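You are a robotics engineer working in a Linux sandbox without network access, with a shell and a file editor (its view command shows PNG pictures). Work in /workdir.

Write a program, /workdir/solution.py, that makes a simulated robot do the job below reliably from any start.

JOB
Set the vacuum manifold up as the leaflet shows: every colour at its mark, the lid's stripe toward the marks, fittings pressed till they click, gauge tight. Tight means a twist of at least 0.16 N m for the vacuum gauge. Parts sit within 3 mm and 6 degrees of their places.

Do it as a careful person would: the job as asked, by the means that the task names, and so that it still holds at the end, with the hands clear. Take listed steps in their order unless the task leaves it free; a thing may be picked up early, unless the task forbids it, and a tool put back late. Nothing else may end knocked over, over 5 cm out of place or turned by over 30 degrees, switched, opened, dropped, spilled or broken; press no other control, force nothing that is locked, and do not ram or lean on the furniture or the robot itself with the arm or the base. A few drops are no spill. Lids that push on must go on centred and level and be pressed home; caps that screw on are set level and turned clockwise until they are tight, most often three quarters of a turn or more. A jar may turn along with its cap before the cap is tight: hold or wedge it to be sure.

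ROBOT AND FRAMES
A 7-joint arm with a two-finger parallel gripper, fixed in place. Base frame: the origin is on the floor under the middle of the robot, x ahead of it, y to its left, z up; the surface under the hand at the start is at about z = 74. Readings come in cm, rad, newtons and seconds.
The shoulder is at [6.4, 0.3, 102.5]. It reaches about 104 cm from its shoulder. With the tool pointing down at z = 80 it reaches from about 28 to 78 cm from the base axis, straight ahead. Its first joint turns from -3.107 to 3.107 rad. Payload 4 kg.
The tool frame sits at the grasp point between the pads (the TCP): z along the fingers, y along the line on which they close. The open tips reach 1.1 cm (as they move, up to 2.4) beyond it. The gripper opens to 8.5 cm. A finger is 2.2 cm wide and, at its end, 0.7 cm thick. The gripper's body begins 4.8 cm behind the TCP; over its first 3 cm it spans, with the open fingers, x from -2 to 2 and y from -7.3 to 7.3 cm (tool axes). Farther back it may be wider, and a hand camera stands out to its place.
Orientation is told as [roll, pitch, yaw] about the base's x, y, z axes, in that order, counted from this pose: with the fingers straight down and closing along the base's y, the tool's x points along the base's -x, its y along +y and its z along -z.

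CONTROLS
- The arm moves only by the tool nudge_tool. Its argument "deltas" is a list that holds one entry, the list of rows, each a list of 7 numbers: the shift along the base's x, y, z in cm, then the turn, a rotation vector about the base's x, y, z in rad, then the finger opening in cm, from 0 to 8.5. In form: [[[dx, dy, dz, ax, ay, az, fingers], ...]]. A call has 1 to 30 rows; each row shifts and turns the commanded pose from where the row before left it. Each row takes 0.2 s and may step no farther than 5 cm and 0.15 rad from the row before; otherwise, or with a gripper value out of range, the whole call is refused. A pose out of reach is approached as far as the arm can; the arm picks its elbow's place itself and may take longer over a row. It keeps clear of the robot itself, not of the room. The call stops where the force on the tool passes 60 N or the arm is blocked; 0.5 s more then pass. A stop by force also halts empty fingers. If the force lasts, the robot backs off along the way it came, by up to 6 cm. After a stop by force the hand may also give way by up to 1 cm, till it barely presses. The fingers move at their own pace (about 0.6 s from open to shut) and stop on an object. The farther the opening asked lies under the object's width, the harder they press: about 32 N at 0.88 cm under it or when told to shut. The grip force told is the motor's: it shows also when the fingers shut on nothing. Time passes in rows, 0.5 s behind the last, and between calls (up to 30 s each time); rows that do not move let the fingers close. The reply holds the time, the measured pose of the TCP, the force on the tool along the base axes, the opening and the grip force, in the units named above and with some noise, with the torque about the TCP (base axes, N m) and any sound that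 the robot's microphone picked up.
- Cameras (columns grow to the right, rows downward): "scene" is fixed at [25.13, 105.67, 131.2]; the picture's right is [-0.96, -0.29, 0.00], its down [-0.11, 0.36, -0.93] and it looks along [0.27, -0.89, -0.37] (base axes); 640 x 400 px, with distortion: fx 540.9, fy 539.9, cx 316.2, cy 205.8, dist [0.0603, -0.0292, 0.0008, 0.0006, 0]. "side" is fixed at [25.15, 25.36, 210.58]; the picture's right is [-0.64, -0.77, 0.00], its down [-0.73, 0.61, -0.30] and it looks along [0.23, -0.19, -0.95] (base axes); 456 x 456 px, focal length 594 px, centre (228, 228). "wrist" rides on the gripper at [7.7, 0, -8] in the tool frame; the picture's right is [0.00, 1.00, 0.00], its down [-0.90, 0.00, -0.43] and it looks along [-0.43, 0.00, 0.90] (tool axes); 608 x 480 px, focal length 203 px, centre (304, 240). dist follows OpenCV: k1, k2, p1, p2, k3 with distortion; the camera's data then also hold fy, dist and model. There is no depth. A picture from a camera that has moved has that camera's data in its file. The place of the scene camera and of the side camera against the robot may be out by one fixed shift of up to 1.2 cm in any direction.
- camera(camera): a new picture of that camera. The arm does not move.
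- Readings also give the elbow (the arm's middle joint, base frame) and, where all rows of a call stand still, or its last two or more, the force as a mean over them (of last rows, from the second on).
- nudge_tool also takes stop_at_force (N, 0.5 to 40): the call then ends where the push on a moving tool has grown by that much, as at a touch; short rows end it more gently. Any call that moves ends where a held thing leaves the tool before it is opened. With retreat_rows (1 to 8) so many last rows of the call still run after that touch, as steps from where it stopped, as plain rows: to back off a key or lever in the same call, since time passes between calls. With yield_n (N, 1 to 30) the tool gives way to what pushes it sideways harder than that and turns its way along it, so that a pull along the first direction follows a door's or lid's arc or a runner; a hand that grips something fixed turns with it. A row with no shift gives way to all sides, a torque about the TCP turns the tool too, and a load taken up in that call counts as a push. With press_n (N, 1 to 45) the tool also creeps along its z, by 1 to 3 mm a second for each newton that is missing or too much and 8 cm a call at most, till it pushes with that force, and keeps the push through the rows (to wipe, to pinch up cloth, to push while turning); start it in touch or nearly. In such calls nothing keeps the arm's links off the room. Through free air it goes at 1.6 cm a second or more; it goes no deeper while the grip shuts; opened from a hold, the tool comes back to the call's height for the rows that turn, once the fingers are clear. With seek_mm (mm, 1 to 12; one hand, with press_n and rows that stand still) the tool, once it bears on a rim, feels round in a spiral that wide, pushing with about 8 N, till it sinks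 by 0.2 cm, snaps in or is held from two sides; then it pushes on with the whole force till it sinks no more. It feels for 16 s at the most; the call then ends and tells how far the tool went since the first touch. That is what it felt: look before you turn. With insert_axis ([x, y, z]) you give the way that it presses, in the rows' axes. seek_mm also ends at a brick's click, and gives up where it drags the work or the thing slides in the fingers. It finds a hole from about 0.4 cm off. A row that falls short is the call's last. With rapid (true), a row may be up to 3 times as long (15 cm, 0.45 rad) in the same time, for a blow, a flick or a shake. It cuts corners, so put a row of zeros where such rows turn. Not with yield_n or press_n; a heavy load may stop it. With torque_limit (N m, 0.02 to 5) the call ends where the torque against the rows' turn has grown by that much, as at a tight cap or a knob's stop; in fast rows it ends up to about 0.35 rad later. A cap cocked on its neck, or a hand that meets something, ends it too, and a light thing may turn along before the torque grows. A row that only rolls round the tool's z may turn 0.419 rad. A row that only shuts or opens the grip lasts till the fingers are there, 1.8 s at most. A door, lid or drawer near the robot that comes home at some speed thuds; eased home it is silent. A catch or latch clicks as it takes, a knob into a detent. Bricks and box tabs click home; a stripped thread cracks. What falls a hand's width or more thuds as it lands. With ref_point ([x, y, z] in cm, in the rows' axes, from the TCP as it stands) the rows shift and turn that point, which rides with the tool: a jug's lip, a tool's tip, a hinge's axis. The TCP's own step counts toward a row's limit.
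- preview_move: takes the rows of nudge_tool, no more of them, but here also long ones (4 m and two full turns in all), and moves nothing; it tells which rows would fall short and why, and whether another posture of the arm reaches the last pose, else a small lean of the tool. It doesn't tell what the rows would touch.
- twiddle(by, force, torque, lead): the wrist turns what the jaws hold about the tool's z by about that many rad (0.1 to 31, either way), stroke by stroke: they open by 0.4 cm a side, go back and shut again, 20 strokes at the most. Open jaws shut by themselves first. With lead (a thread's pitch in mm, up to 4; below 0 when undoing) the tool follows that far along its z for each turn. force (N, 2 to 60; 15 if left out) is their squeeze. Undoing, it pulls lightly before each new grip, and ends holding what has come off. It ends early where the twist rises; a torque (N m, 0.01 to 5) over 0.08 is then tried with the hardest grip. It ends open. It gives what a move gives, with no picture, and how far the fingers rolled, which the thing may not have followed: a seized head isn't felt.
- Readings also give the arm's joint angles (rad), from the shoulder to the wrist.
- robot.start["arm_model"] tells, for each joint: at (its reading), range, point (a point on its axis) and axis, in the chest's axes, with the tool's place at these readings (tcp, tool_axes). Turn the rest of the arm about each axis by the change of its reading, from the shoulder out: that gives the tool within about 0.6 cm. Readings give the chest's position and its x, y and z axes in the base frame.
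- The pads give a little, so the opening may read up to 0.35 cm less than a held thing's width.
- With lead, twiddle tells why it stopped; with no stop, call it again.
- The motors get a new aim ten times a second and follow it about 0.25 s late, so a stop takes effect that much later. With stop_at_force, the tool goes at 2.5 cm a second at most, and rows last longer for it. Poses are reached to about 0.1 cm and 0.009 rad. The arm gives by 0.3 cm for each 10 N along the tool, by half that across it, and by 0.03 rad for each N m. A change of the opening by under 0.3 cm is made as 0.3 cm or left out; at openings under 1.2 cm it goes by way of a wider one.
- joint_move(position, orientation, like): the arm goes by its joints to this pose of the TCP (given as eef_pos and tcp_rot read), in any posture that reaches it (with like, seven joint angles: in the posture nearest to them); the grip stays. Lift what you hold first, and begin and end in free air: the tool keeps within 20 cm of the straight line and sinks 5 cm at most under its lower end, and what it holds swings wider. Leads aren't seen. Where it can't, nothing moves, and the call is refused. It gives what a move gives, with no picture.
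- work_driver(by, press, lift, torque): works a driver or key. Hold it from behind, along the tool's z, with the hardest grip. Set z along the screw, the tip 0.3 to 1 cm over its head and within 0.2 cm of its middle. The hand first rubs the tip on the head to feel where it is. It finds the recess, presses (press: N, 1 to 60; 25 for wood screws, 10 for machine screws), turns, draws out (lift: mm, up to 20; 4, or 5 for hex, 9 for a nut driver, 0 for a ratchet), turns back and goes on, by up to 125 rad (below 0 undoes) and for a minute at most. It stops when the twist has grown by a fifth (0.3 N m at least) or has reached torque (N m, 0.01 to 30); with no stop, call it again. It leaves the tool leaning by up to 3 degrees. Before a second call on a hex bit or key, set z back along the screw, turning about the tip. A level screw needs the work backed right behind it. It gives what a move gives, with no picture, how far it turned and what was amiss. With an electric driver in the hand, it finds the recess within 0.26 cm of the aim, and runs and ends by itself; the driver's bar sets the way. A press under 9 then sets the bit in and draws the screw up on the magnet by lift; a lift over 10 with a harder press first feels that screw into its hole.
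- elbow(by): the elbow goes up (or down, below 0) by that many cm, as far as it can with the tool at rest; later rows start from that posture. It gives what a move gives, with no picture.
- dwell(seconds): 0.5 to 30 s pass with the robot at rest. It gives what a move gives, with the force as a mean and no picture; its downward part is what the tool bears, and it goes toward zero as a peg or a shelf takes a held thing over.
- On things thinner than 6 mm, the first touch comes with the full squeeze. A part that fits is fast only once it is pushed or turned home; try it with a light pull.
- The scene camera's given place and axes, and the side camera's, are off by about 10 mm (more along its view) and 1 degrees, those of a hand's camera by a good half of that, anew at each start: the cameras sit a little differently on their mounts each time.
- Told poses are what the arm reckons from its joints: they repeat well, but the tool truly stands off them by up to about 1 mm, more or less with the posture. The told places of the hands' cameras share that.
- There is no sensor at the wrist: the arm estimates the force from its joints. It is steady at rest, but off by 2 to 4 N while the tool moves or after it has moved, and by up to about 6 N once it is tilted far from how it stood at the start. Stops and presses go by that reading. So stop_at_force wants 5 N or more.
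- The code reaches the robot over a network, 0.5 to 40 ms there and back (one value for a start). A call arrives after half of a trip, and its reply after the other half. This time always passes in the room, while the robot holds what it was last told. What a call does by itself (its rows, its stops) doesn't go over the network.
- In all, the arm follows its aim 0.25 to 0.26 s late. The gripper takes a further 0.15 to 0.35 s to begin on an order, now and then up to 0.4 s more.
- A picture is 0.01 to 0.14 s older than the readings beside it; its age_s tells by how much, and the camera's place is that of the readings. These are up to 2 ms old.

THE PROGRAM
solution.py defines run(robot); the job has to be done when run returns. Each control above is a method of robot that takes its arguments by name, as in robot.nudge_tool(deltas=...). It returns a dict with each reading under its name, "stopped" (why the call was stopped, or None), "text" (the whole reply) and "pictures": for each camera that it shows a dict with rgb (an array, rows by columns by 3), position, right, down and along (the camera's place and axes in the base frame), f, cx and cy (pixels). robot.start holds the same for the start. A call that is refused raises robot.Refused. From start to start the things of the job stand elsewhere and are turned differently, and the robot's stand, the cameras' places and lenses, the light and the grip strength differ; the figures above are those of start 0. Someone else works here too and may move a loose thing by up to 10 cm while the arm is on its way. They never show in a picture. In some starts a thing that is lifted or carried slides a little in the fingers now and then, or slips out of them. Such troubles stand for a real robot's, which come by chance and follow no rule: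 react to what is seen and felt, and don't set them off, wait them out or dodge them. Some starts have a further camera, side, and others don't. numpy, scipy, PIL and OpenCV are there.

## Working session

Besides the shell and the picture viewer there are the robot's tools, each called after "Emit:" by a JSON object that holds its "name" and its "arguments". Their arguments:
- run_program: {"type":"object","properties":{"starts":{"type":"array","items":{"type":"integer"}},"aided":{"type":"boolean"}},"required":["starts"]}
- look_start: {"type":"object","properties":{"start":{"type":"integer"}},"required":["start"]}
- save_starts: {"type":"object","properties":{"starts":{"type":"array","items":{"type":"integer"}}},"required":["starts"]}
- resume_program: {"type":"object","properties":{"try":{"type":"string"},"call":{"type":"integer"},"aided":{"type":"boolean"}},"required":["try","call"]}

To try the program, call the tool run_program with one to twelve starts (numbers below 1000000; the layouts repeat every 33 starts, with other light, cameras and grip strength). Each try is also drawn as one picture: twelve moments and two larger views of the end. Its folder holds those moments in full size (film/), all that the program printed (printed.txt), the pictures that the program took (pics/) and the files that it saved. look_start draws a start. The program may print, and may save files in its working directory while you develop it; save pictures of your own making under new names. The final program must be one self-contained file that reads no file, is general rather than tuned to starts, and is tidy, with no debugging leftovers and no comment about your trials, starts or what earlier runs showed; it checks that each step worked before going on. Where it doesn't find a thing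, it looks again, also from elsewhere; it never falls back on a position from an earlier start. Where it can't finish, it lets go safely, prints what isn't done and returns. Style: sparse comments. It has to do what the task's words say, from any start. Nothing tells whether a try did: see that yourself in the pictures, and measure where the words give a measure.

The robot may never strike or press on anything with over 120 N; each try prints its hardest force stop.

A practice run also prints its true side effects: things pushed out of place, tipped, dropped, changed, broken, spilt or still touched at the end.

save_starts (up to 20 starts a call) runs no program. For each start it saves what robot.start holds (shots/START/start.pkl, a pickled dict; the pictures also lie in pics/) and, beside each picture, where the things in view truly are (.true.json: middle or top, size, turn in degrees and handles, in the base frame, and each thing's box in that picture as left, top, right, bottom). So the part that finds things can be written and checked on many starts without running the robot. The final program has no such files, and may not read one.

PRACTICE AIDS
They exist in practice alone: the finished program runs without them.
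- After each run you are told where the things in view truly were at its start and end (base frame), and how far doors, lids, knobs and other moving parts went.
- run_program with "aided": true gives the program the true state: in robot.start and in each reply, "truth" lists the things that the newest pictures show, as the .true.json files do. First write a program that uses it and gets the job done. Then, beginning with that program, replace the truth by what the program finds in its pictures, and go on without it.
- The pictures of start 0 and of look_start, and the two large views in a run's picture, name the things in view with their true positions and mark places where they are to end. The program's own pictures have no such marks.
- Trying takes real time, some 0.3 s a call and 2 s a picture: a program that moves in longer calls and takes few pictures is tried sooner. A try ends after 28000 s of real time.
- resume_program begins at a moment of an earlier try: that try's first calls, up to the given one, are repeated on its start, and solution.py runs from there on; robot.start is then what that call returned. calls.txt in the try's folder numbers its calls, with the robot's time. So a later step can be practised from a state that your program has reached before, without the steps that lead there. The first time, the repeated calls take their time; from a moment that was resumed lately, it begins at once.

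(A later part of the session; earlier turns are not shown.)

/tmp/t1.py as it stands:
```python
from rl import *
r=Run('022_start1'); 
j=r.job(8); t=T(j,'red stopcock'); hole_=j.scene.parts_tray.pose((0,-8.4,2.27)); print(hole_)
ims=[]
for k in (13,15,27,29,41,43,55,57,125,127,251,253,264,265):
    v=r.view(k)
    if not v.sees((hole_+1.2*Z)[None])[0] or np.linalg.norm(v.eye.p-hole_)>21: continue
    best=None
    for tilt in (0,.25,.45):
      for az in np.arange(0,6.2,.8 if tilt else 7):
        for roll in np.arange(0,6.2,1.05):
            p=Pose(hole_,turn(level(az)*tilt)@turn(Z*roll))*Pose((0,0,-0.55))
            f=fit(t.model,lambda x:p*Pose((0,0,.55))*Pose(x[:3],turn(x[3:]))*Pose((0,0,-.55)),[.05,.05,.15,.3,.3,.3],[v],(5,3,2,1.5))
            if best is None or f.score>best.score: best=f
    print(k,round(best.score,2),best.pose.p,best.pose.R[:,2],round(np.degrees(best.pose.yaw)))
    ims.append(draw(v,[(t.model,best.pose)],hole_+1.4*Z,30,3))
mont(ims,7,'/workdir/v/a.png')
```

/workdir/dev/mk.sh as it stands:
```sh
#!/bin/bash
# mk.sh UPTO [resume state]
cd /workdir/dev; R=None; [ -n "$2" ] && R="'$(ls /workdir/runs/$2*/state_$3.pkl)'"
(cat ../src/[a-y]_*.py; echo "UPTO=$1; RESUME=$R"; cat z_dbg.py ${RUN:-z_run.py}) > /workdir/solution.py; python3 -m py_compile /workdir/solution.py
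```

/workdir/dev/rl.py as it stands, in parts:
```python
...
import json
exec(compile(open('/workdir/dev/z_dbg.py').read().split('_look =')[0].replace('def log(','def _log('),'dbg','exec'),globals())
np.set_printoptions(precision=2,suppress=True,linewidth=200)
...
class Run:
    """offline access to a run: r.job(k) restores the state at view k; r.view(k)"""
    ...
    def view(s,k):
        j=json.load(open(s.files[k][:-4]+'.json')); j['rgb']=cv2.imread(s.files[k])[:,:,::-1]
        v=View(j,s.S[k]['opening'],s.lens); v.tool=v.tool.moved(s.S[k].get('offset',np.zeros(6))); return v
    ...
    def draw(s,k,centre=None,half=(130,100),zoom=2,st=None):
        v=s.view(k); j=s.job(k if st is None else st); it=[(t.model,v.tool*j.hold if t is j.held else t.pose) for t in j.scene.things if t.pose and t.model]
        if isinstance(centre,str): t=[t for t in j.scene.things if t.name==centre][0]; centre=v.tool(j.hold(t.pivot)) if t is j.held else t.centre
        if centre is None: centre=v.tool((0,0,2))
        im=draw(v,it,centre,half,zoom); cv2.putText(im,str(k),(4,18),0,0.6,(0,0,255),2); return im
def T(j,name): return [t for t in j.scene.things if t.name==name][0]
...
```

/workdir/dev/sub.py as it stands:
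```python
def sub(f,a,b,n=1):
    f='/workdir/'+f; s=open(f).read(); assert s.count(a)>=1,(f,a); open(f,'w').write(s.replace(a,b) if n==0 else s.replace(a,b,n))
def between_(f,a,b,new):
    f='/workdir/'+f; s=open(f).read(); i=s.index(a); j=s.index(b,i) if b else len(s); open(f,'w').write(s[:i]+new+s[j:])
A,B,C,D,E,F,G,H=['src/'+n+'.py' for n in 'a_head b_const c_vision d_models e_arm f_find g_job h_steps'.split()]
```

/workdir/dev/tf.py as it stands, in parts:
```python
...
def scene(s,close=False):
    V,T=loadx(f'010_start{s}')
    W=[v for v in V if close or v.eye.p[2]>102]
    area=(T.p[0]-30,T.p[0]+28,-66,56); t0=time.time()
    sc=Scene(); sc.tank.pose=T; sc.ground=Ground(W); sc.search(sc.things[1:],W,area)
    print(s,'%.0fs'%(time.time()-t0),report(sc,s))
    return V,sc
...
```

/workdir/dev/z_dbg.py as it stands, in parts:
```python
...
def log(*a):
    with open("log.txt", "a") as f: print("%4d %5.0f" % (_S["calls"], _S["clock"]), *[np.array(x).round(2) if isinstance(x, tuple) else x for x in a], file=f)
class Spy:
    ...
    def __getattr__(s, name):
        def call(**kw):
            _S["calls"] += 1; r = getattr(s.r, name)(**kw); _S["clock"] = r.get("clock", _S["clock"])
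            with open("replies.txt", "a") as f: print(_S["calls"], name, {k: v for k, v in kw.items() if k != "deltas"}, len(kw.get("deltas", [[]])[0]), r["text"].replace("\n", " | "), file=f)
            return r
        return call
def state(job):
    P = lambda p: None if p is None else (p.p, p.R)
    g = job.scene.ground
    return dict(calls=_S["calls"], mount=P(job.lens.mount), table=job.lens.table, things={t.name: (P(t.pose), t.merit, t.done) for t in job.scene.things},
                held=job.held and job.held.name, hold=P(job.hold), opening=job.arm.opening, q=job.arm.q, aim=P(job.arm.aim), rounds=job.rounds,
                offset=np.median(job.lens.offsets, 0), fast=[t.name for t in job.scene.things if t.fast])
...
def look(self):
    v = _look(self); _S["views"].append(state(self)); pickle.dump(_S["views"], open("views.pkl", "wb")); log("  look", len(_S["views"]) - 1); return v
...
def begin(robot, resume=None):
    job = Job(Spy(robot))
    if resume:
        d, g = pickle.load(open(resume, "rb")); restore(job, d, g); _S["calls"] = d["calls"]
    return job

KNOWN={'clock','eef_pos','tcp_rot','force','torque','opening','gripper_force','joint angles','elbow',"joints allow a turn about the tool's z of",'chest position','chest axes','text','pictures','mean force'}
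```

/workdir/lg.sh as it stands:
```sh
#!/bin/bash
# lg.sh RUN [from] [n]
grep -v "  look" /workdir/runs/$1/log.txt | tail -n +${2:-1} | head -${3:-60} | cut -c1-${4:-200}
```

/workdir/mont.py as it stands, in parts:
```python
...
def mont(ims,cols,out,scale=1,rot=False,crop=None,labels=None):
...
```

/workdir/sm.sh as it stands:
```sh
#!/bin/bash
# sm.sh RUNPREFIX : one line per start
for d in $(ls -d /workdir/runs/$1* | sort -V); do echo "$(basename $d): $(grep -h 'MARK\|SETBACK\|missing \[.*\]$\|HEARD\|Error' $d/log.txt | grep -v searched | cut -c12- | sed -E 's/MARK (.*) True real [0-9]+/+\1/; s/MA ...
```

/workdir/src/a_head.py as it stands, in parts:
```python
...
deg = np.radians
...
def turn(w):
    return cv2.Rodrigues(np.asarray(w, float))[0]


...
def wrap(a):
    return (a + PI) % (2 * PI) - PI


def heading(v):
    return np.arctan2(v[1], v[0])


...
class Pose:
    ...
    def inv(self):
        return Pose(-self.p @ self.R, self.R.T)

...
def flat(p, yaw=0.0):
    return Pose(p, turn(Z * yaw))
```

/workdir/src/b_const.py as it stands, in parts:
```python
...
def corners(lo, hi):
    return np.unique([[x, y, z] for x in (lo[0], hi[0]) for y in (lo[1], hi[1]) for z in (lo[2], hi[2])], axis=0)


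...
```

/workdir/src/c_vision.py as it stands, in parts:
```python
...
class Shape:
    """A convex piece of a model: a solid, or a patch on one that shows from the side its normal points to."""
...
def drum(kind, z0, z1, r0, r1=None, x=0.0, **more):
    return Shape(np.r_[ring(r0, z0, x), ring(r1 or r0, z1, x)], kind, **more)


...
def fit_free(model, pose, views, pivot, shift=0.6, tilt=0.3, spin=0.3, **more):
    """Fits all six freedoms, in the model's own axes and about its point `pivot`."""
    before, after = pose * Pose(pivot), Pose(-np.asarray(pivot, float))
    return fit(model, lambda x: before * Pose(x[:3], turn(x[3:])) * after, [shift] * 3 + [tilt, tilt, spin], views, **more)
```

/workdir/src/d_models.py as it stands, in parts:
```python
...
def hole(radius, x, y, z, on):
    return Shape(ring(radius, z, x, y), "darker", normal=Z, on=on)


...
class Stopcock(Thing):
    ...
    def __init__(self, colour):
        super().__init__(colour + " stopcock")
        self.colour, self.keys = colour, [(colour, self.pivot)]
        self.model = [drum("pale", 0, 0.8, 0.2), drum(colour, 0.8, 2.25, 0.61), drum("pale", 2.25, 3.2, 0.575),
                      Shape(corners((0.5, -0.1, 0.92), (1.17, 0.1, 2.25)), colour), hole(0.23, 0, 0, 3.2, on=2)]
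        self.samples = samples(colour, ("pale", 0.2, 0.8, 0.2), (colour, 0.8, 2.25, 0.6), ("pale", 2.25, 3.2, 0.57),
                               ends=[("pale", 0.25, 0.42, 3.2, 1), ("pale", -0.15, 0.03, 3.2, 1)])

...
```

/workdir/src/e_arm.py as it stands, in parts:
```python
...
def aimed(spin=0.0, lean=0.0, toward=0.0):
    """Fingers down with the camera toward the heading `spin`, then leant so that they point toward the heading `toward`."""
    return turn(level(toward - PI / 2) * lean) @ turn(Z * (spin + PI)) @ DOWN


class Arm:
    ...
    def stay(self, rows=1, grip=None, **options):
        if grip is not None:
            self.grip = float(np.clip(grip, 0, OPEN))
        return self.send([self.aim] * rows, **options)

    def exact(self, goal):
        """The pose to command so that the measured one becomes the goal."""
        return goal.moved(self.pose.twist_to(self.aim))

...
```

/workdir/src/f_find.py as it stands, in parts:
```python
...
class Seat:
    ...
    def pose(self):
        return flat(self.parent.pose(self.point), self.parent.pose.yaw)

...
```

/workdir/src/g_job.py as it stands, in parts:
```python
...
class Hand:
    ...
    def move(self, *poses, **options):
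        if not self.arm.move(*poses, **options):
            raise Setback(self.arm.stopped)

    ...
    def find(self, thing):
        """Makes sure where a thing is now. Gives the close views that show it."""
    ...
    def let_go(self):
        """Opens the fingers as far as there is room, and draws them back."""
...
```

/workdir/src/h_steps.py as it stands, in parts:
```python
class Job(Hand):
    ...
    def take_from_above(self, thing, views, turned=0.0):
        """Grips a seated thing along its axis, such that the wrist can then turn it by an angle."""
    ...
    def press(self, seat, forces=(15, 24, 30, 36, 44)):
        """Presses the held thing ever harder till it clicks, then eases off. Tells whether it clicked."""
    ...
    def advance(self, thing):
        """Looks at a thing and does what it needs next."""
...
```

```bash
cd /workdir/dev; python3 - <<E
from sub import *
sub('dev/z_dbg.py','''_S["clock"] = r.get("clock", _S["clock"])
''','''_S["clock"] = r.get("clock", _S["clock"])
            if name == "camera": _S["truth"] = r.get("truth")
''')
sub('dev/z_dbg.py','''return dict(calls=_S["calls"],''','''return dict(calls=_S["calls"], truth=_S.get("truth"),''')
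sub('dev/z_dbg.py',"'mean force'}","'mean force','truth'}")
sub(D,'''drum(colour, 0.8, 2.25, 0.61), drum("pale", 2.25, 3.2, 0.575),
                      Shape(corners((0.5, -0.1, 0.92), (1.17, 0.1, 2.25)), colour), hole(0.23, 0, 0, 3.2, on=2)]''','''drum(colour, 0.8, 2.25, 0.6), drum("pale", 2.25, 3.18, 0.575),
                      Shape(corners((0.5, -0.12, 0.87), (1.19, 0.12, 2.27)), colour), hole(0.23, 0, 0, 3.18, on=2)]''')
E
cat > r_wing.py <<E
def show(job, what):
    job.look(); t=[t for t in _S.get("truth") or [] if t["name"]=="red stopcock"]; t=t and t[0]; a=job.arm
    ty=np.degrees(heading(a.pose.R[:,0]))
    log(what, "view", len(_S["views"])-1, "wing", t and (wrap(deg(t["yaw"]-90))*57.296).round(), t and (t["tilt"], t["centre"]), "tool %.1f" % ty, "rel", t and (wrap(deg(t["yaw"]-90-ty))*57.296).round(1), "open", a.opening, "T", a.reply["torque"], a.force)
    return t and deg(t["yaw"]-90)
def run(robot):
    job = begin(robot, RESUME); s = job.scene.stopcocks[0]; arm=job.arm
    try:
        job.advance(s)
        views = job.find(s)
        job.take_from_above(s, views, 0)
        w=show(job,"gripped"); job.let_go(); w=show(job,"free")
        axis=s.pose.p; z=(s.pose*job.grip.pose).p[2]
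        tool=lambda a,h=0: Pose(np.r_[axis[:2],z+h], aimed(a))
        job.move(tool(w,3)); arm.stay(1,grip=2.2); job.move(arm.exact(tool(w,1)),step=1); job.move(arm.exact(tool(w)),step=0.4)
        for d in (0,4,8,12,-4,-8,17,-22):
            job.move(arm.exact(tool(w+deg(d))),swing=0.1); w=show(job,"before %d"%d)
            arm.stay(1,grip=0); show(job,"shut"); arm.stay(1,grip=2.2); w=show(job,"opened")
        job.move(arm.exact(tool(w)),swing=0.1); arm.clicked=False; arm.stay(1,grip=0); job.held=s; job.hold=arm.pose.inv()*s.pose; job.idle=arm.force
        show(job,"shut"); job.press(s.seat); show(job,"pressed")
        base=arm.aim
        for d in (4,8,12,20,30):
            arm.move(Pose(base.p,turn(Z*deg(d))@base.R),swing=0.05); arm.stay(3); show(job,"twist %d"%d)
        arm.stay(1,grip=2.2); show(job,"opened"); arm.stay(5); show(job,"later")
        arm.stay(1,grip=0); base=arm.aim
        arm.move(Pose(base.p,turn(Z*deg(-10))@base.R),swing=0.05); show(job,"twist -10")
        arm.stay(1,grip=2.2); show(job,"opened"); arm.stay(1,grip=0)
        for k in range(5):
            arm.move(arm.aim+0.15*Z,step=0.1); arm.stay(3); show(job,"pull")
    except Exception:
        log(traceback.format_exc()); print(traceback.format_exc()[-150:])
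E
RUN=r_wing.py ./mk.sh 56 026_start7 310
```

```text
(no output)
```

Emit:
{"name": "resume_program", "arguments": {"try": "026_start7", "call": 310, "aided": true}}

```text
start 7: the program ran to its end; ended at 706 s after 40 calls; force stops 0; side effects: cock red is still touched; picture: runs/030_start7/film.png
truly, at the start (base frame, cm): manifold tank middle [63.6, 0.6, 79.1], turned -84.0 degrees; collection rack middle [71.4, -31.2, 79.0], turned -92.0 degrees; manifold lid middle [60.0, -32.4, 76.4], turned -101.0 degrees; red collection tube middle [66.7, 34.7, 79.2], turned -90.0 degrees; yellow collection tube middle [66.7, 22.1, 79.2], turned -90.0 degrees; green collection tube middle [66.7, 30.5, 79.2], turned -90.0 degrees; blue collection tube middle [66.7, 38.9, 79.2], turned -90.0 degrees; purple collection tube middle [66.7, 26.3, 79.2], turned -90.0 degrees; red stopcock middle [50.4, 22.1, 77.1], turned -90.0 degrees; red filter column middle [63.3, 37.8, 75.9], turned -29.0 degrees; yellow stopcock middle [40.5, 30.9, 74.5], turned 169.0 degrees; yellow filter column middle [47.7, 37.4, 75.9], turned -9.0 degrees; green stopcock middle [46.7, 24.0, 75.6], turned 163.0 degrees; green filter column middle [63.2, 24.3, 75.9], turned -164.0 degrees; blanking plug middle [52.3, -22.3, 75.7], turned -100.0 degrees; blue stopcock middle [62.5, 30.0, 75.6], turned -47.0 degrees
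truly, at the end (base frame, cm): manifold tank middle [63.5, 0.6, 79.1], turned -85.0 degrees; collection rack middle [63.4, 3.9, 79.3], turned -85.0 degrees; manifold lid middle [63.5, 3.7, 84.9], turned -85.0 degrees; red collection tube middle [62.5, 12.2, 79.5], turned -130.0 degrees; yellow collection tube middle [62.9, 8.9, 79.5], turned 66.0 degrees; green collection tube middle [63.2, 5.6, 79.5], turned -174.0 degrees; blue collection tube middle [63.8, -1.0, 79.5], turned -55.0 degrees; purple collection tube middle [64.1, -4.2, 79.5], turned 96.0 degrees; red stopcock middle [62.6, 12.1, 87.2], turned -134.0 degrees; red filter column middle [63.3, 37.8, 75.9], turned -28.0 degrees; yellow stopcock middle [40.5, 30.9, 74.5], turned 169.0 degrees; yellow filter column middle [47.7, 37.4, 75.9], turned -9.0 degrees; green stopcock middle [46.7, 24.0, 75.6], turned 163.0 degrees; green filter column middle [63.2, 24.3, 75.9], turned -164.0 degrees; blanking plug middle [52.3, -22.5, 75.7], turned -91.0 degrees; blue stopcock middle [62.5, 30.0, 75.6], turned -47.0 degrees
n array element with a sequence. The requested array has an inhomogeneous shape after 1 dimensions. The detected shape was (2,) + inhomogeneous part.
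```

```bash
cd /workdir/dev; sed -i 's/t and (t\["tilt"\], t\["centre"\])/t and [t["tilt"], t["centre"]]/' r_wing.py; RUN=r_wing.py ./mk.sh 56 026_start7 310; tail -5 ../runs/030_start7/calls.txt; (top -b -d 5 -n 60 -w 150 | grep -A6 "^top -\|PID USER" --no-group-separator | grep -v "^Tasks\|^MiB\|^$" > /tmp/top.log &) 
```

```text
346 701.8 s nudge_tool
347 702.8 s nudge_tool
348 704.3 s nudge_tool
349 706.2 s nudge_tool
350 706.2 s camera
```

Emit:
{"name": "resume_program", "arguments": {"try": "026_start7", "call": 310, "aided": true}}

```text
start 7: the program ran to its end; ended at 799 s after 149 calls; force stops 0; side effects: cock red is still touched; picture: runs/031_start7/film.png
truly, at the start (base frame, cm): manifold tank middle [63.6, 0.6, 79.1], turned -84.0 degrees; collection rack middle [71.4, -31.2, 79.0], turned -92.0 degrees; manifold lid middle [60.0, -32.4, 76.4], turned -101.0 degrees; red collection tube middle [66.7, 34.7, 79.2], turned -90.0 degrees; yellow collection tube middle [66.7, 22.1, 79.2], turned -90.0 degrees; green collection tube middle [66.7, 30.5, 79.2], turned -90.0 degrees; blue collection tube middle [66.7, 38.9, 79.2], turned -90.0 degrees; purple collection tube middle [66.7, 26.3, 79.2], turned -90.0 degrees; red stopcock middle [50.4, 22.1, 77.1], turned -90.0 degrees; red filter column middle [63.3, 37.8, 75.9], turned -29.0 degrees; yellow stopcock middle [40.5, 30.9, 74.5], turned 169.0 degrees; yellow filter column middle [47.7, 37.4, 75.9], turned -9.0 degrees; green stopcock middle [46.7, 24.0, 75.6], turned 163.0 degrees; green filter column middle [63.2, 24.3, 75.9], turned -164.0 degrees; blanking plug middle [52.3, -22.3, 75.7], turned -100.0 degrees; blue stopcock middle [62.5, 30.0, 75.6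], turned -47.0 degrees
truly, at the end (base frame, cm): manifold tank middle [63.5, 0.6, 79.1], turned -85.0 degrees; collection rack middle [63.4, 3.9, 79.3], turned -85.0 degrees; manifold lid middle [63.5, 3.9, 85.4], turned -85.0 degrees; red collection tube middle [62.5, 12.2, 79.5], turned -130.0 degrees; yellow collection tube middle [62.9, 8.9, 79.5], turned 66.0 degrees; green collection tube middle [63.2, 5.6, 79.5], turned -174.0 degrees; blue collection tube middle [63.8, -1.0, 79.5], turned -55.0 degrees; purple collection tube middle [64.1, -4.2, 79.5], turned 96.0 degrees; red stopcock middle [63.0, 11.9, 87.8], turned 66.0 degrees; red filter column middle [63.3, 37.8, 75.9], turned -28.0 degrees; yellow stopcock middle [40.5, 30.9, 74.5], turned 169.0 degrees; yellow filter column middle [47.7, 37.4, 75.9], turned -9.0 degrees; green stopcock middle [46.7, 24.0, 75.6], turned 163.0 degrees; green filter column middle [63.2, 24.3, 75.9], turned -164.0 degrees; blanking plug middle [52.3, -22.5, 75.7], turned -91.0 degrees; blue stopcock middle [62.5, 30.0, 75.6], turned -47.0 degrees
```

```bash
cd /workdir; ./lg.sh 031_start7 1 200 170 | cut -c1-170 | tail -n +8; tail -40 /tmp/top.log | cut -c1-110 | grep -i "python\|top -" | head -12
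```

```text
 321   674   at grip [0.03 0.04 0.06] [ 0.6  0.3 -0.2] None
 322   675   shut 1.12 of 1.15 34.7 [ 0.7  0.3 -0.2] None
 325   677   hold firm 0.52 33 [ 0.05 -0.01 -0.    0.    0.    0.   -0.   -0.   -0.  ] slid 0.55 [ 0.06 -0.01  0.02  0.    0.    0.   -0.01 -0.   -0.  ]
 327   683   hold firm 0.64 34 [ 0.01 -0.04 -0.   -0.    0.    0.   -0.01 -0.   -0.  ] slid 0.62 [ 0.   -0.04  0.02 -0.    0.01 -0.   -0.   -0.    0.  ]
 327   683   sight tank 0.89 240 [-0.06 -0.13  0.09]
 327   683   sight lid 0.76 290 [ 0.05  0.12 -0.01]
 327   683   hover error [-0.09 -0.02 -1.1   0.    0.    0.  ]
 329   685   over [-0.07  0.    1.22] tilt [ 0.2 -0.3] F [-1.7 -0.7  0.1]
 330   688   tap [-0.09  0.01  0.63] tilt [ 0.2 -0.3] F [-1.2 -1.3 -0.8] True
 333   692   tap [ 0.06 -0.06  0.64] tilt [ 0.2 -0.3] F [-2.5 -0.4  1. ] True
 336   697   tap [ 0.11  0.06 -0.02] tilt [ 0.1 -0.3] F [ 0.4 -1.   1.3] True
 346   714   refit red stopcock 0.59 344 [-0.1   0.06  0.07]
 350   722   last look 0.72 56, all 0.62 [-0.    0.01 -0.01]
 353   724   at grip [-0.08  0.03  0.01] [-2.   1.   0.8] None
 354   726   shut 1.08 of 1.15 34.8 [-1.9  0.7  0. ] None
 355   726 gripped view 8 wing -25.0 [1, [62.9, 11.9, 87.2]] tool 4.6 rel -29.6 open 1.08 T [-0.12, -0.19, -0.19] [-1.9  0.7  0. ]
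 360   730 free view 9 wing -23.0 [0, [62.9, 11.9, 87.2]] tool 4.6 rel -27.6 open 2.57 T [-0.03, 0.07, -0.01] [ 0.6 -0.1 -0.3]
 366   735 before 0 view 10 wing -23.0 [0, [62.9, 11.9, 87.2]] tool -22.9 rel -0.1 open 2.17 T [0.03, -0.18, 0.01] [-2.1 -0.1 -0.4]
 368   736 shut view 11 wing -22.0 [1, [62.9, 11.8, 87.2]] tool -22.9 rel 0.9 open 1.12 T [0.01, -0.2, 0.01] [-2.1  0.  -0.1]
 370   737 opened view 12 wing -22.0 [0, [62.9, 11.8, 87.2]] tool -22.9 rel 0.9 open 2.2 T [0.03, -0.17, 0.01] [-2.1 -0.1 -0.3]
 372   738 before 4 view 13 wing -22.0 [0, [62.9, 11.8, 87.2]] tool -17.8 rel -4.2 open 2.2 T [-0.25, 0.0, -0.07] [0. 1. 0.]
 374   739 shut view 14 wing -22.0 [0, [62.9, 11.8, 87.2]] tool -17.9 rel -4.1 open 1.12 T [-0.23, -0.06, -0.11] [0.1 1.  0. ]
 376   740 opened view 15 wing -22.0 [0, [62.9, 11.8, 87.2]] tool -17.9 rel -4.1 open 2.2 T [-0.23, -0.06, -0.08] [ 0.1  1.  -0.1]
 378   741 before 8 view 16 wing -22.0 [0, [62.9, 11.8, 87.2]] tool -14.1 rel -7.9 open 2.2 T [-0.29, 0.07, -0.06] [ 0.2  1.4 -0.1]
 380   742 shut view 17 wing -23.0 [0, [62.9, 11.8, 87.2]] tool -14.1 rel -8.9 open 1.12 T [-0.28, 0.05, -0.02] [ 0.2  1.3 -0.1]
 382   743 opened view 18 wing -23.0 [0, [62.9, 11.8, 87.2]] tool -14.1 rel -8.9 open 2.2 T [-0.26, 0.1, -0.04] [0.3 1.3 0. ]
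 384   744 before 12 view 19 wing -23.0 [0, [62.9, 11.8, 87.2]] tool -10.9 rel -12.1 open 2.2 T [-0.29, -0.21, -0.11] [-1.5  0.9  1.5]
 386   745 shut view 20 wing -23.0 [0, [62.9, 11.8, 87.2]] tool -10.9 rel -12.1 open 1.08 T [-0.17, -0.11, -0.11] [-0.9  0.4  1.2]
 388   746 opened view 21 wing -23.0 [0, [62.9, 11.8, 87.2]] tool -10.9 rel -12.1 open 2.2 T [-0.16, -0.13, -0.11] [-0.9  0.4  1.2]
 390   747 before -4 view 22 wing -23.0 [0, [62.9, 11.8, 87.2]] tool -27.2 rel 4.2 open 2.2 T [0.12, -0.32, -0.02] [-2.4 -2.1 -0.2]
 392   749 shut view 23 wing -24.0 [0, [63.0, 11.9, 87.2]] tool -27.2 rel 3.2 open 1.12 T [0.12, -0.34, -0.05] [-2.4 -2.1  0.1]
 394   750 opened view 24 wing -24.0 [0, [63.0, 11.9, 87.2]] tool -27.2 rel 3.2 open 2.2 T [0.12, -0.3, -0.04] [-2.3 -2.1 -0.1]
 396   750 before -8 view 25 wing -24.0 [0, [63.0, 11.9, 87.2]] tool -31.7 rel 7.7 open 2.2 T [-0.01, -0.35, -0.05] [-2.2 -0.8  1.5]
 398   752 shut view 26 wing -24.0 [0, [62.9, 11.8, 87.2]] tool -32.0 rel 8.0 open 1.12 T [0.0, -0.34, 0.12] [-2.  -0.5  2.3]
 400   753 opened view 27 wing -24.0 [0, [62.9, 11.8, 87.2]] tool -32.0 rel 8.0 open 2.2 T [-0.02, -0.36, 0.09] [-2.3 -1.1  2.1]
 402   754 before 17 view 28 wing -24.0 [0, [62.9, 11.8, 87.2]] tool -7.1 rel -16.9 open 2.2 T [-0.05, -0.12, -0.03] [-0.2  0.2 -0.4]
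 404   756 shut view 29 wing -24.0 [0, [62.9, 11.8, 87.2]] tool -7.1 rel -16.9 open 1.08 T [-0.01, -0.12, -0.03] [-0.2  0.  -0.3]
 406   757 opened view 30 wing -24.0 [0, [62.9, 11.8, 87.2]] tool -7.1 rel -16.9 open 2.23 T [-0.03, -0.09, -0.02] [-0.2  0.1 -0.4]
 408   759 before -22 view 31 wing -24.0 [0, [62.9, 11.8, 87.2]] tool -45.7 rel 21.7 open 2.23 T [-0.03, -0.18, -0.07] [-1.3 -0.4 -0.2]
 410   760 shut view 32 wing -24.0 [1, [62.9, 11.8, 87.2]] tool -45.7 rel 21.7 open 1.05 T [-0.07, -0.19, 0.0] [-0.9  0.4  0.1]
 412   761 opened view 33 wing -24.0 [0, [62.9, 11.8, 87.2]] tool -45.7 rel 21.7 open 2.23 T [-0.04, -0.19, -0.05] [-1.3  0.2 -0.2]
 415   763 shut view 34 wing -23.0 [0, [62.9, 11.8, 87.2]] tool -24.0 rel 1.0 open 1.12 T [0.22, -0.39, -0.03] [-2.1 -1.8  0. ]
 416   765   push 15 {} {'stopped': None}
 416   765   pressed 15 [-0.03  0.04  0.03] tilt [-0.3 -0.1] F [-6.2 -2.  15.1]
 417   767   HEARD snap
 417   767   push 24 {} {'stopped': None, 'heard': 'snap'}
 417   767   pressed 24 [-0.01  0.11 -0.07] tilt [-0.5 -0.2] F [-8.8 -2.5 24.8]
 418   769   push 3.0 {} {'stopped': None}
 418   769   eased [-0.    0.07 -0.07] tilt [-0.5 -0.1] F [ 1.2 -1.1  2.1]
 419   769 pressed view 35 wing -23.0 [2, [63.0, 11.8, 87.1]] tool -24.0 rel 1.0 open 1.12 T [0.33, -0.43, -0.15] [ 1.2 -1.1  2.1]
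 422   771 twist 4 view 36 wing -23.0 [0, [63.0, 11.8, 87.1]] tool -20.2 rel -2.8 open 1.12 T [-0.01, -0.24, -0.19] [ 0.5 -0.1  1.8]
 425   774 twist 8 view 37 wing -23.0 [0, [63.0, 11.8, 87.1]] tool -16.3 rel -6.7 open 1.12 T [0.24, -0.25, -0.14] [ 1.3 -0.9  2.7]
 428   776 twist 12 view 38 wing -23.0 [0, [63.0, 11.8, 87.1]] tool -12.4 rel -10.6 open 1.08 T [0.09, -0.15, -0.18] [2.4 0.1 3.9]
 431   778 twist 20 view 39 wing -23.0 [0, [63.0, 11.8, 87.1]] tool -4.2 rel -18.8 open 1.05 T [0.31, -0.13, -0.14] [-0.2 -0.9  3.1]
 434   780 twist 30 view 40 wing -22.0 [0, [63.0, 11.8, 87.1]] tool 5.4 rel -27.4 open 1.08 T [0.27, -0.28, -0.13] [-0.4 -1.5  3.5]
 436   781 opened view 41 wing -23.0 [0, [63.0, 11.8, 87.1]] tool 5.9 rel -28.9 open 2.17 T [0.25, -0.41, -0.04] [-2.7 -1.4  0.6]
 438   783 later view 42 wing -23.0 [0, [63.0, 11.8, 87.1]] tool 5.9 rel -28.9 open 2.17 T [0.24, -0.42, -0.05] [-2.6 -1.4  0.6]
 441   785 twist -10 view 43 wing -24.0 [0, [63.0, 11.9, 87.1]] tool -3.9 rel -20.1 open 1.05 T [0.26, -0.12, 0.24] [-0.8 -1.9  3.3]
 443   786 opened view 44 wing -24.0 [0, [63.0, 11.9, 87.1]] tool -3.9 rel -20.1 open 2.17 T [0.27, -0.29, -0.15] [-1.9 -1.5 -0.3]
 447   791 pull view 45 wing -24.0 [0, [63.0, 11.8, 87.2]] tool -3.8 rel -20.2 open 1.05 T [0.28, -0.17, 0.01] [-1.6 -1.8 -1.9]
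 450   793 pull view 46 wing -24.0 [0, [63.0, 11.8, 87.4]] tool -3.8 rel -20.2 open 1.05 T [0.25, -0.17, 0.0] [-1.2 -2.  -1.6]
 453   795 pull view 47 wing -24.0 [1, [63.0, 11.9, 87.5]] tool -3.8 rel -20.2 open 1.05 T [0.4, -0.07, -0.04] [-1.4 -1.8 -1.7]
 456   797 pull view 48 wing -24.0 [1, [63.0, 11.9, 87.7]] tool -3.8 rel -20.2 open 1.05 T [0.59, 0.04, -0.03] [-0.8 -2.  -2. ]
 459   799 pull view 49 wing -24.0 [1, [63.0, 11.9, 87.8]] tool -3.8 rel -20.2 open 1.05 T [0.6, 0.13, -0.05] [-0.3 -1.8 -2.4]
top - 09:56:37 up  7:20,  0 users,  load average: 0.00, 0.02, 0.02
  442 root      20   0   29324  23024   4956 S   0.6   0.6   2:29.40 python3.13
top - 09:56:42 up  7:20,  0 users,  load average: 0.00, 0.01, 0.02
  442 root      20   0   29324  23024   4956 S   0.4   0.6   2:29.42 python3.13
top - 09:56:47 up  7:20,  0 users,  load average: 0.00, 0.01, 0.02
  442 root      20   0   29324  23024   4956 S   0.6   0.6   2:29.45 python3.13
top - 09:56:52 up  7:20,  0 users,  load average: 0.00, 0.01, 0.02
  442 root      20   0   29324  23024   4956 S   0.6   0.6   2:29.48 python3.13
```

```bash
cd /workdir; grep -v "PID\|top -" /tmp/top.log | awk '$9>5' | cut -c1-120 | head -20; cd dev; cat > t3.py <<E
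from rl import *
lib.log=log
r=Run('031_start7')
ims=[]
for k in (10,11,17,20,26,29,32,35):
    v=r.view(k); j=r.job(k); t=T(j,'red stopcock'); tr=[x for x in r.S[k]['truth'] if x['name']=='red stopcock'][0]
    p=flat(t.pose.p,deg(tr['yaw']-90)); f=fit_free(t.model,p,[v],(0,0,1.55),shift=0.15,tilt=0.02,spin=1e-3,spacing=1)
    ims.append(draw(v,[(t.model,f.pose)] if k!=11 else [],t.centre,(36,36),4))
mont(ims,4,'/workdir/v/a.png')
E
python3 t3.py
```

```text
%Cpu(s):  2.4 us,  0.0 sy,  0.0 ni, 95.2 id,  0.0 wa,  0.0 hi,  0.0 si,  2.4 st 
%Cpu(s):  0.0 us,  0.1 sy,  0.0 ni, 99.9 id,  0.0 wa,  0.0 hi,  0.0 si,  0.0 st 
%Cpu(s):  0.2 us,  0.1 sy,  0.0 ni, 99.6 id,  0.0 wa,  0.0 hi,  0.0 si,  0.1 st 
%Cpu(s):  4.0 us,  1.0 sy,  0.0 ni, 94.2 id,  0.4 wa,  0.0 hi,  0.1 si,  0.3 st 
18187 agent     20   0  425640 102756  53196 R   7.6   2.5   0:00.38 python3.13
%Cpu(s):  6.5 us,  0.6 sy,  0.0 ni, 92.6 id,  0.0 wa,  0.0 hi,  0.0 si,  0.3 st 
18187 agent     20   0  519988 128764  58080 R  13.0   3.2   0:01.03 python3.13
%Cpu(s): 10.5 us,  0.2 sy,  0.0 ni, 89.1 id,  0.0 wa,  0.0 hi,  0.0 si,  0.2 st 
18187 agent     20   0  519988 128976  58208 S  20.2   3.2   0:02.04 python3.13
%Cpu(s):  1.1 us,  0.4 sy,  0.0 ni, 98.5 id,  0.0 wa,  0.0 hi,  0.0 si,  0.0 st 
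%Cpu(s):  1.0 us,  0.3 sy,  0.0 ni, 98.5 id,  0.0 wa,  0.0 hi,  0.0 si,  0.2 st 
%Cpu(s):  1.1 us,  0.5 sy,  0.0 ni, 98.3 id,  0.0 wa,  0.0 hi,  0.0 si,  0.1 st 
%Cpu(s):  0.4 us,  0.4 sy,  0.0 ni, 99.1 id,  0.0 wa,  0.0 hi,  0.0 si,  0.1 st 
%Cpu(s):  0.3 us,  0.2 sy,  0.0 ni, 99.5 id,  0.0 wa,  0.0 hi,  0.0 si,  0.0 st 
%Cpu(s):  0.2 us,  0.2 sy,  0.0 ni, 99.6 id,  0.0 wa,  0.0 hi,  0.0 si,  0.0 st 
%Cpu(s):  0.9 us,  0.4 sy,  0.0 ni, 98.5 id,  0.0 wa,  0.0 hi,  0.1 si,  0.1 st 
%Cpu(s):  2.8 us,  0.4 sy,  0.0 ni, 96.0 id,  0.0 wa,  0.0 hi,  0.1 si,  0.7 st 
%Cpu(s):  0.3 us,  0.1 sy,  0.0 ni, 99.4 id,  0.0 wa,  0.0 hi,  0.0 si,  0.2 st 
%Cpu(s):  2.8 us,  0.5 sy,  0.0 ni, 96.6 id,  0.0 wa,  0.0 hi,  0.0 si,  0.1 st 
18187 agent     20   0  522152 130356  58336 S   5.2   3.2   0:02.94 python3.13
```

View /workdir/v/a.png

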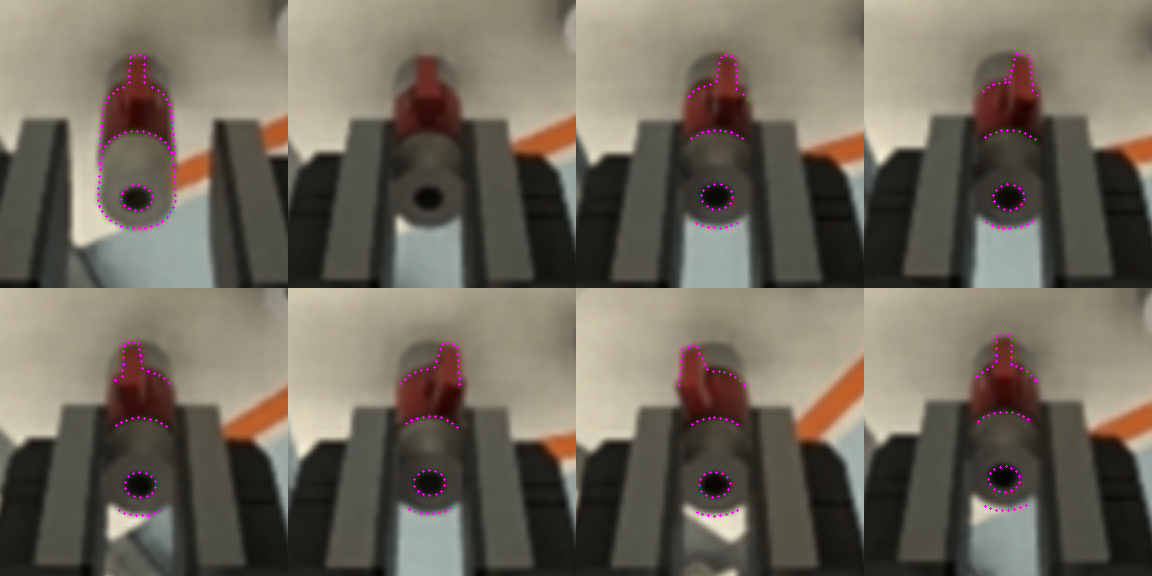

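```bash
cd /workdir/dev; cat > t3.py <<E
from rl import *
lib.log=log
r=Run('031_start7')
for kw in (dict(shift=0.15,tilt=0.02),dict(shift=0.15,tilt=0.005),dict(shift=0.15,tilt=0.04)):
  out=[]
  for k in range(10,45):
    v=r.view(k); j=r.job(k); t=T(j,'red stopcock'); tr=[x for x in r.S[k]['truth'] if x['name']=='red stopcock'][0]
    p=flat(t.pose.p,heading(v.tool.R[:,0])); f=fit_free(t.model,p,[v],(0,0,1.55),spin=0.3,spacing=1,reaches=(8,5,3,2,1.5,1.5),**kw)
    out.append((v.opening>2,np.degrees(wrap(f.pose.yaw-deg(tr['yaw']-90))),np.degrees(wrap(deg(tr['yaw']-90)-p.yaw)),f.score))
  out=np.array(out)
  for o in (1,0): s=out[out[:,0]==o]; s=s[np.argsort(s[:,2])]; print(kw,'open' if o else 'shut','\n rel',s[:,2].round(0),'\n err',s[:,1].round(1),'score %.2f'%s[:,3].mean())
E
python3 t3.py
```

```text
{'shift': 0.15, 'tilt': 0.02} open 
 rel [-29. -29. -20. -17. -17. -12. -12.  -9.  -8.  -4.  -4.  -0.   1.   3.   4.   8.   8.  22.  22.] 
 err [ 38.5  33.3  -0.1  -0.3  -0.5   0.1  -1.5  -0.5  -0.7  -0.1  -1.7   1.1   1.4   1.1   0.6   1.7   1.6 -33.   -0.4] score 0.49
{'shift': 0.15, 'tilt': 0.02} shut 
 rel [-27. -20. -19. -17. -12. -11.  -9.  -7.  -4.  -3.   1.   1.   1.   3.   8.  22.] 
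 err [35.   0.6 -0.6 -0.7 -0.5 -0.5 -0.7 -0.7 -1.9 -0.3  2.9 -0.6 -3.3  2.6  2.   1.7] score 0.58
{'shift': 0.15, 'tilt': 0.005} open 
 rel [-29. -29. -20. -17. -17. -12. -12.  -9.  -8.  -4.  -4.  -0.   1.   3.   4.   8.   8.  22.  22.] 
 err [ 31.7  33.9  -0.   -0.2  -0.3  -0.   -1.   -0.5  -0.8  -0.2  -1.6   1.    1.3   1.2   0.6   1.6   1.5 -35.1  -0.5] score 0.49
{'shift': 0.15, 'tilt': 0.005} shut 
 rel [-27. -20. -19. -17. -12. -11.  -9.  -7.  -4.  -3.   1.   1.   1.   3.   8.  22.] 
 err [35.1  0.7 -0.7 -0.8 -0.6 -1.  -0.8 -0.6 -2.  -0.2  2.9 -0.6 -0.9  2.6  2.1  1.8] score 0.58
{'shift': 0.15, 'tilt': 0.04} open 
 rel [-29. -29. -20. -17. -17. -12. -12.  -9.  -8.  -4.  -4.  -0.   1.   3.   4.   8.   8.  22.  22.] 
 err [ 31.5  33.2  -0.1  -0.3  -1.    0.1  -1.7  -0.5  -0.7  -0.   -1.5   1.    1.2   1.1   1.3   1.8   1.5 -33.8  -0.5] score 0.48
{'shift': 0.15, 'tilt': 0.04} shut 
 rel [-27. -20. -19. -17. -12. -11.  -9.  -7.  -4.  -3.   1.   1.   1.   3.   8.  22.] 
 err [35.1  0.4 -0.8 -0.9 -0.4 -1.2 -0.6 -0.8 -1.7 -0.2  2.7  0.2 -3.1  2.4  2.2  2. ] score 0.58
```

```bash
cd /workdir/dev; cat tf.py sv.py t1.py; ls ../runs | tr '\n' ' '
```

```text
from lib import *
from tr import truth
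import time
NAMES={'rack':'collection rack','lid':'manifold lid','plug':'blanking plug'}
def terr(th,tr):
    n=NAMES.get(th.name,th.name.replace(' tube',' collection tube').replace(' column',' filter column'))
    if n not in tr or th.pose is None: return None
    c=th.pose({Rack:(0,0,3.93),Lid:(0,0,1.33),Stopcock:(.29,0,1.6)}.get(type(th),(0,0,th.length/2))); return np.linalg.norm(c-tr[n]['centre'])
def short(th): return th.name.split()[0][:3]+(th.name.split()[-1][:3].title() if ' ' in th.name else '')
def report(sc,s):
    tr=truth(s%33); line=[]
    for th in sc.things[2:]:
        e=terr(th,tr)
        if th.pose is None: line.append(short(th)+' NONE')
        elif e is not None and e>.3: line.append('%s %.2f e%.2f!'%(short(th),th.merit,e))
        elif th.merit<.45: line.append('%s %.2f'%(short(th),th.merit))
    return ' | '.join(line)
def scene(s,close=False):
    V,T=loadx(f'010_start{s}')
    W=[v for v in V if close or v.eye.p[2]>102]
    area=(T.p[0]-30,T.p[0]+28,-66,56); t0=time.time()
    sc=Scene(); sc.tank.pose=T; sc.ground=Ground(W); sc.search(sc.things[1:],W,area)
    print(s,'%.0fs'%(time.time()-t0),report(sc,s))
    return V,sc
if __name__=='__main__':
    import lib
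    if os.environ.get('V'): lib.VERBOSE=1
    ims=[]
    for s in sys.argv[2:]:
        V,sc=scene(int(s),sys.argv[1]=='c'); items=[(o.model,o.pose) for o in sc.things if o.model and o.pose]
        ims+=[draw(V[-9],items,sc.parts_tray.pose([6,0,1]),(128,110),3),draw(V[-3],items,sc.lid_tray.pose([0,0,1]) if sc.lid_tray.pose else sc.lid.centre,(192,165),2)]
    mont(ims[:4],2,'../v/a.png')
from rl import *
from tf import report
import time,resource,lib
def survey(run,extra=()):
    r=Run(run); n=[k for k,d in enumerate(r.S) if d['calls']<=min(int(f.split('_')[-1][:-4]) for f in glob.glob(r.d+'/state_*.pkl'))]
    vs=[r.view(k) for k in n]; j=r.job(n[-1]); sc=j.scene
    for t in sc.things[1:]: t.pose=None
    t0=time.time(); sc.search(sc.things[1:],vs,j.area(),keen=0.08)
    print(run,'%.0fs'%(time.time()-t0),report(sc,int(run.split('start')[1])),resource.getrusage(0).ru_maxrss//1024,'MB')
    return r,j,vs
if __name__=='__main__':
    for a in sys.argv[1:]: survey(a)
from rl import *
lib.log=log
r=Run('029_start7'); j=r.job(150); sc=j.scene; t=T(j,'green column')
V=[r.view(149),r.view(150)]
t.model=t.model+[Shape(ring(0.72,7.0),'pale',normal=Z,on=4)]
bl=in_the_way(sc.blockers(t),V,t.centre,5)
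p=t.pose
for k in range(3):
    f=fit_free(t.model,p,V,t.pivot,spin=1e-4,reaches=(16,12,8,5,3,2,1.5) if k==0 else (5,3,2,1.5),blockers=bl); p=f.pose
    print(f.score,f.count,p.p,p.R[:,2],likeness(t,p.p[None],p.R[None,:,2],V,bl,0.05))
ims=[]
for v in V:
    im=draw(v,[(t.model,p)],t.centre,(55,55),6,bl); c=v.project(t.centre)[0]
    ax=p.R[:,2]; ray=v.eye.p-p(t.pivot); side=unit(np.cross(ax,ray)); ang=int(round(between(ax,ray)/SIGHT_ANGLES[1])); fr=np.stack([np.cross(side,ax),side,ax])
    for kind,wanted,local,w in t.samples:
        P=p.p+local@fr; seen=v.sees(P,bl)*w[ang]; uv=v.project(P)[0]; sh=v.match(kind,uv)
        for u,s,wa,h in zip(uv,seen,wanted,sh):
            if s>0.05: cv2.circle(im,tuple(((u-c+55)*6).astype(int)),int(3+8*s),(0,255,0) if (h>0.5)==wa else (0,0,255),2 if kind=='pale' else -1)
    ims.append(im)
mont(ims,2,'/workdir/v/a.png')
003_start1 004_start1 005_start1 006_start6 007_start1 008_start1 009_start1 010_start0 010_start12 010_start15 010_start2 010_start22 010_start25 010_start28 010_start31 011_start1 012_start1 013_start1 014_start1 015_start1 016_start1 017_start1 018_start1 019_start1 020_start1 021_start1 022_start1 023_start1 024_start1 025_start1 026_start0 026_start10 026_start11 026_start2 026_start3 026_start4 026_start5 026_start6 026_start7 026_start8 026_start9 027_start7 028_start7 029_start7 030_start7 031_start7 
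```

```bash
cd /workdir/dev; (python3 sv.py 026_start{0,2,3,4,5,6} > /tmp/sv_a1.txt 2>&1 &) ; python3 sv.py 026_start{7,8,9,10,11} 025_start1 > /tmp/sv_a2.txt 2>&1; sleep 5; cat /tmp/sv_a?.txt | cut -c1-220
```

```text
Traceback (most recent call last):
  File "/workdir/dev/sv.py", line 12, in <module>
    for a in sys.argv[1:]: survey(a)
                           ~~~~~~^^^
  File "/workdir/dev/sv.py", line 5, in survey
    r=Run(run); n=[k for k,d in enumerate(r.S) if d['calls']<=min(int(f.split('_')[-1][:-4]) for f in glob.glob(r.d+'/state_*.pkl'))]
                                                              ~~~^^^^^^^^^^^^^^^^^^^^^^^^^^^^^^^^^^^^^^^^^^^^^^^^^^^^^^^^^^^^^^^^^^^
ValueError: min() iterable argument is empty
026_start7 18s  295 MB
Traceback (most recent call last):
  File "/workdir/dev/sv.py", line 12, in <module>
    for a in sys.argv[1:]: survey(a)
                           ~~~~~~^^^
  File "/workdir/dev/sv.py", line 5, in survey
    r=Run(run); n=[k for k,d in enumerate(r.S) if d['calls']<=min(int(f.split('_')[-1][:-4]) for f in glob.glob(r.d+'/state_*.pkl'))]
                                                              ~~~^^^^^^^^^^^^^^^^^^^^^^^^^^^^^^^^^^^^^^^^^^^^^^^^^^^^^^^^^^^^^^^^^^^
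ValueError: min() iterable argument is empty
```

```bash
cd /workdir; ./sm.sh 026 | cut -c1-260; for d in runs/026_*; do echo $d $(ls $d | grep -c state) $(tail -1 $d/log.txt | cut -c1-100); done; ls runs/010_start2
```

```text
026_start0:  [s]
026_start2:  [s]
026_start3:  [s]
026_start4: S 641 missing [] 2x!it has been moved !the held thing left the tool !not found FAIL(gauge) +rack +redT +yT +gT +bT +pT +lid  [1811s]
026_start5: S 101 missing [] !the held thing left the tool 3x!not found FAIL(gauge) !the fingers met something +rack +redT +yT +gT +bT +pT +lid  [2542s]
026_start6:  [s]
026_start7: S 608 missing ['redS'] +gauge +rack +redT +yT +gT +bT +pT +lid  [1179s]
026_start8:  [s]
026_start9: S 615 missing ['lid tray', 'pC'] !the held thing left the tool 3x!not found FAIL(gauge) +rack +redT +yT +gT +bT +pT +lid  [2282s]
026_start10:  [s]
026_start11:  [s]
runs/026_start0 0 27 37 look 11
runs/026_start10 0 39 71 look 15
runs/026_start11 0 27 45 look 11
runs/026_start2 0 35 53 look 15
runs/026_start3 0 23 39 look 9
runs/026_start4 9 590 1126 MARK lid True real 1811
runs/026_start5 9 904 1728 MARK lid True real 2542
runs/026_start6 0 23 38 look 9
runs/026_start7 9 310 658 MARK lid True real 1179
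runs/026_start8 0 35 56 look 15
runs/026_start9 9 861 1601 MARK lid True real 2282
calls.txt
film
film.png
log.pkl
pics
printed.txt
solution.py
state.pkl
```

```bash
cd /workdir; cat runs/026_start0/printed.txt | tail -3; for s in 4 5 9; do grep -v "  look" runs/026_start$s/log.txt | grep -B12 -A3 -m1 "held thing left" | cut -c1-170; echo; done; diff <(sed -n '/^def round_grips/,/^def flat_grips/p' runs/026_start5/solution.py) <(sed -n '/^def round_grips/,/^def rough_grips/p' src/d_models.py) | head -40;  diff <(sed -n '/^class Gauge/,/^class Rack/p' runs/026_start5/solution.py) <(sed -n '/^class Gauge/,/^class Rack/p' src/d_models.py)
```

```text
 159   305   shut 4.17 of 4.15 32.4 [0.4 2.5 1.4] None
 160   355   twiddle [60.95 -7.61 84.78] None 12.008
 161   415   twiddle [61.08 -7.62 84.65] None 12.008
 162   430   twiddle [60.94 -7.66 84.64] the twist at the wrist rose to the torque asked for 0.733
 166   434 gauge attempt 4
 171   438   refit gauge 0.65 466 [ 0.03 -0.04 -0.22]
 171   438   at [61.01 -7.68 80.12] [0. 0. 1.] yaw 171.9 merit 0.65 seat [61.   -7.77 80.63]
 171   438   grip cost 0.00 open 5.25 lean 0 [0.   0.   4.25] axis [ 0.  0. -1.] tried 1
 175   445   last look 0.73 175, all 0.64 [-0.01 -0.04  0.04]
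 177   448   at grip [ 0.01 -0.02 -0.01] [-0.9  1.7  3.1] None
 178   449   shut 4.17 of 4.15 31.4 [-2.2  3.5  3.1] None
 181   451   hold firm 0.37 162 [ 0.03  0.05  0.05  0.    0.01  0.   -0.  ] slid 0.53 [-0.08  0.02  0.17 -0.02  0.04  0.   -0.  ]
 182   456   SETBACK stopped in row 21: the held thing left the tool; the commanded pose is now the measured one
 184   458 gauge attempt 5
 214   497   tank 0.70 [-0.06 -0.38 -0.01]
 242   550   tank 0.65 [-0.06 -0.34 -0.01]

  71   168   shut 4.15 of 4.15 36.0 [ 0.3 -1.   1.1] None
  72   219   twiddle [ 68.34 -16.81  84.41] None 12.008
  73   279   twiddle [ 68.32 -16.82  84.29] None 12.008
  74   307   twiddle [ 68.37 -16.8   84.24] the twist at the wrist rose to the torque asked for 3.718
  78   311 gauge attempt 2
  83   315   refit gauge 0.75 489 [-0.13 -0.09  0.03]
  83   315   at [ 68.28 -16.84  80.06] [-0. -0.  1.] yaw -172.9 merit 0.75 seat [ 68.32 -16.78  80.6 ]
  83   315   grip cost 0.00 open 5.25 lean 0 [0.   0.   4.25] axis [ 0.  0. -1.] tried 1
  87   322   last look 0.68 182, all 0.72 [ 0.01 -0.01 -0.01]
  89   324   at grip [ 0.03 -0.02  0.01] [-0.6  0.3  1.8] None
  90   326   shut 4.21 of 4.15 35.9 [-2.1  3.1  1.5] None
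  93   328   hold firm 0.39 163 [ 0.03 -0.01  0.05 -0.    0.01 -0.    0.  ] slid 0.52 [ 0.11  0.02  0.04 -0.01  0.04  0.   -0.  ]
  94   333   SETBACK stopped in row 23: the held thing left the tool; the commanded pose is now the measured one
  96   335 gauge attempt 3
 127   384   tank 0.59 [ 0.15 -0.02  0.  ]
 155   439   tank 0.52 [ 0.13 -0.11 -0.  ]

  93   310   at grip [-0.01  0.05 -0.02] [-0.2  0.7  2.4] None
  94   312   shut 4.15 of 4.15 32.7 [-0.9  1.3  1.9] None
  97   314   hold firm 0.26 161 [ 0.05 -0.04  0.06 -0.    0.    0.    0.  ] slid 0.51 [ 0.19 -0.04  0.02 -0.01 -0.07 -0.   -0.  ]
  99   318   hold firm 0.07 168 [ 0.    0.05  0.    0.   -0.    0.   -0.  ] slid 0.59 [-0.55  0.02  1.27 -0.02  0.02 -0.    0.  ]
  99   318   sight tank 0.50 286 [-0.32  0.04 -1.79]
  99   318   hover error [-0.31 -0.02  0.65  0.02  0.02  0.  ]
 101   319   hold firm 0.54 176 [-0.    0.01  0.02 -0.    0.01 -0.   -0.  ] slid 0.59 [-0.06 -0.01  0.08 -0.02  0.02  0.   -0.  ]
 101   319   sight tank 0.44 276 [-0.23  0.   -1.07]
 101   319   hover error [-0.68 -0.14  0.25  0.02  0.01  0.  ]
 103   320   hold firm 0.44 177 [ 0.02  0.01  0.03 -0.    0.01 -0.   -0.  ] slid 0.55 [-0.08 -0.02  0.15 -0.02  0.01 -0.    0.  ]
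 103   320   sight tank 0.41 283 [-0.24  0.05 -1.25]
 103   320   hover error [-0.56 -0.08  0.2   0.02  0.    0.  ]
 104   321   SETBACK stopped in row 2: the held thing left the tool; the commanded pose is now the measured one
 106   323 gauge attempt 3
 135   358   tank 0.56 [-0.03 -0.37  0.01]
 139   384   refit lid tray 0.71 391 [ 0.08 -0.03  0.  ]

30,40c30
< def lengthwise_grips(thing):
<     up = thing.pose.R[2]
<     grips = []
<     for roll, offset, depth, side in product((0, -20, 20, -40, 40), (0, -0.4, 0.4, -0.7, 0.7), (0.15, 0.3), (1, -1)) if abs(up[2]) < 0.7 else ():
<         along = -level(heading(up) + deg(roll))
<         end = thing.length / 2 * Z + min(thing.radius - depth, 0.8) * along + offset * np.cross(Z, along)
<         grips.append(Grip(end, along, Z * side, thing.length, 0.8, 1.2 + abs(roll) / 60 + abs(offset) + depth))
<     return grips
< 
< 
< def flat_grips(normal, width, top, points, own=()):
---
> def rough_grips(thing):
3a4
>     slots = [(*HOLDERS[1][:2], 1.3)]
```

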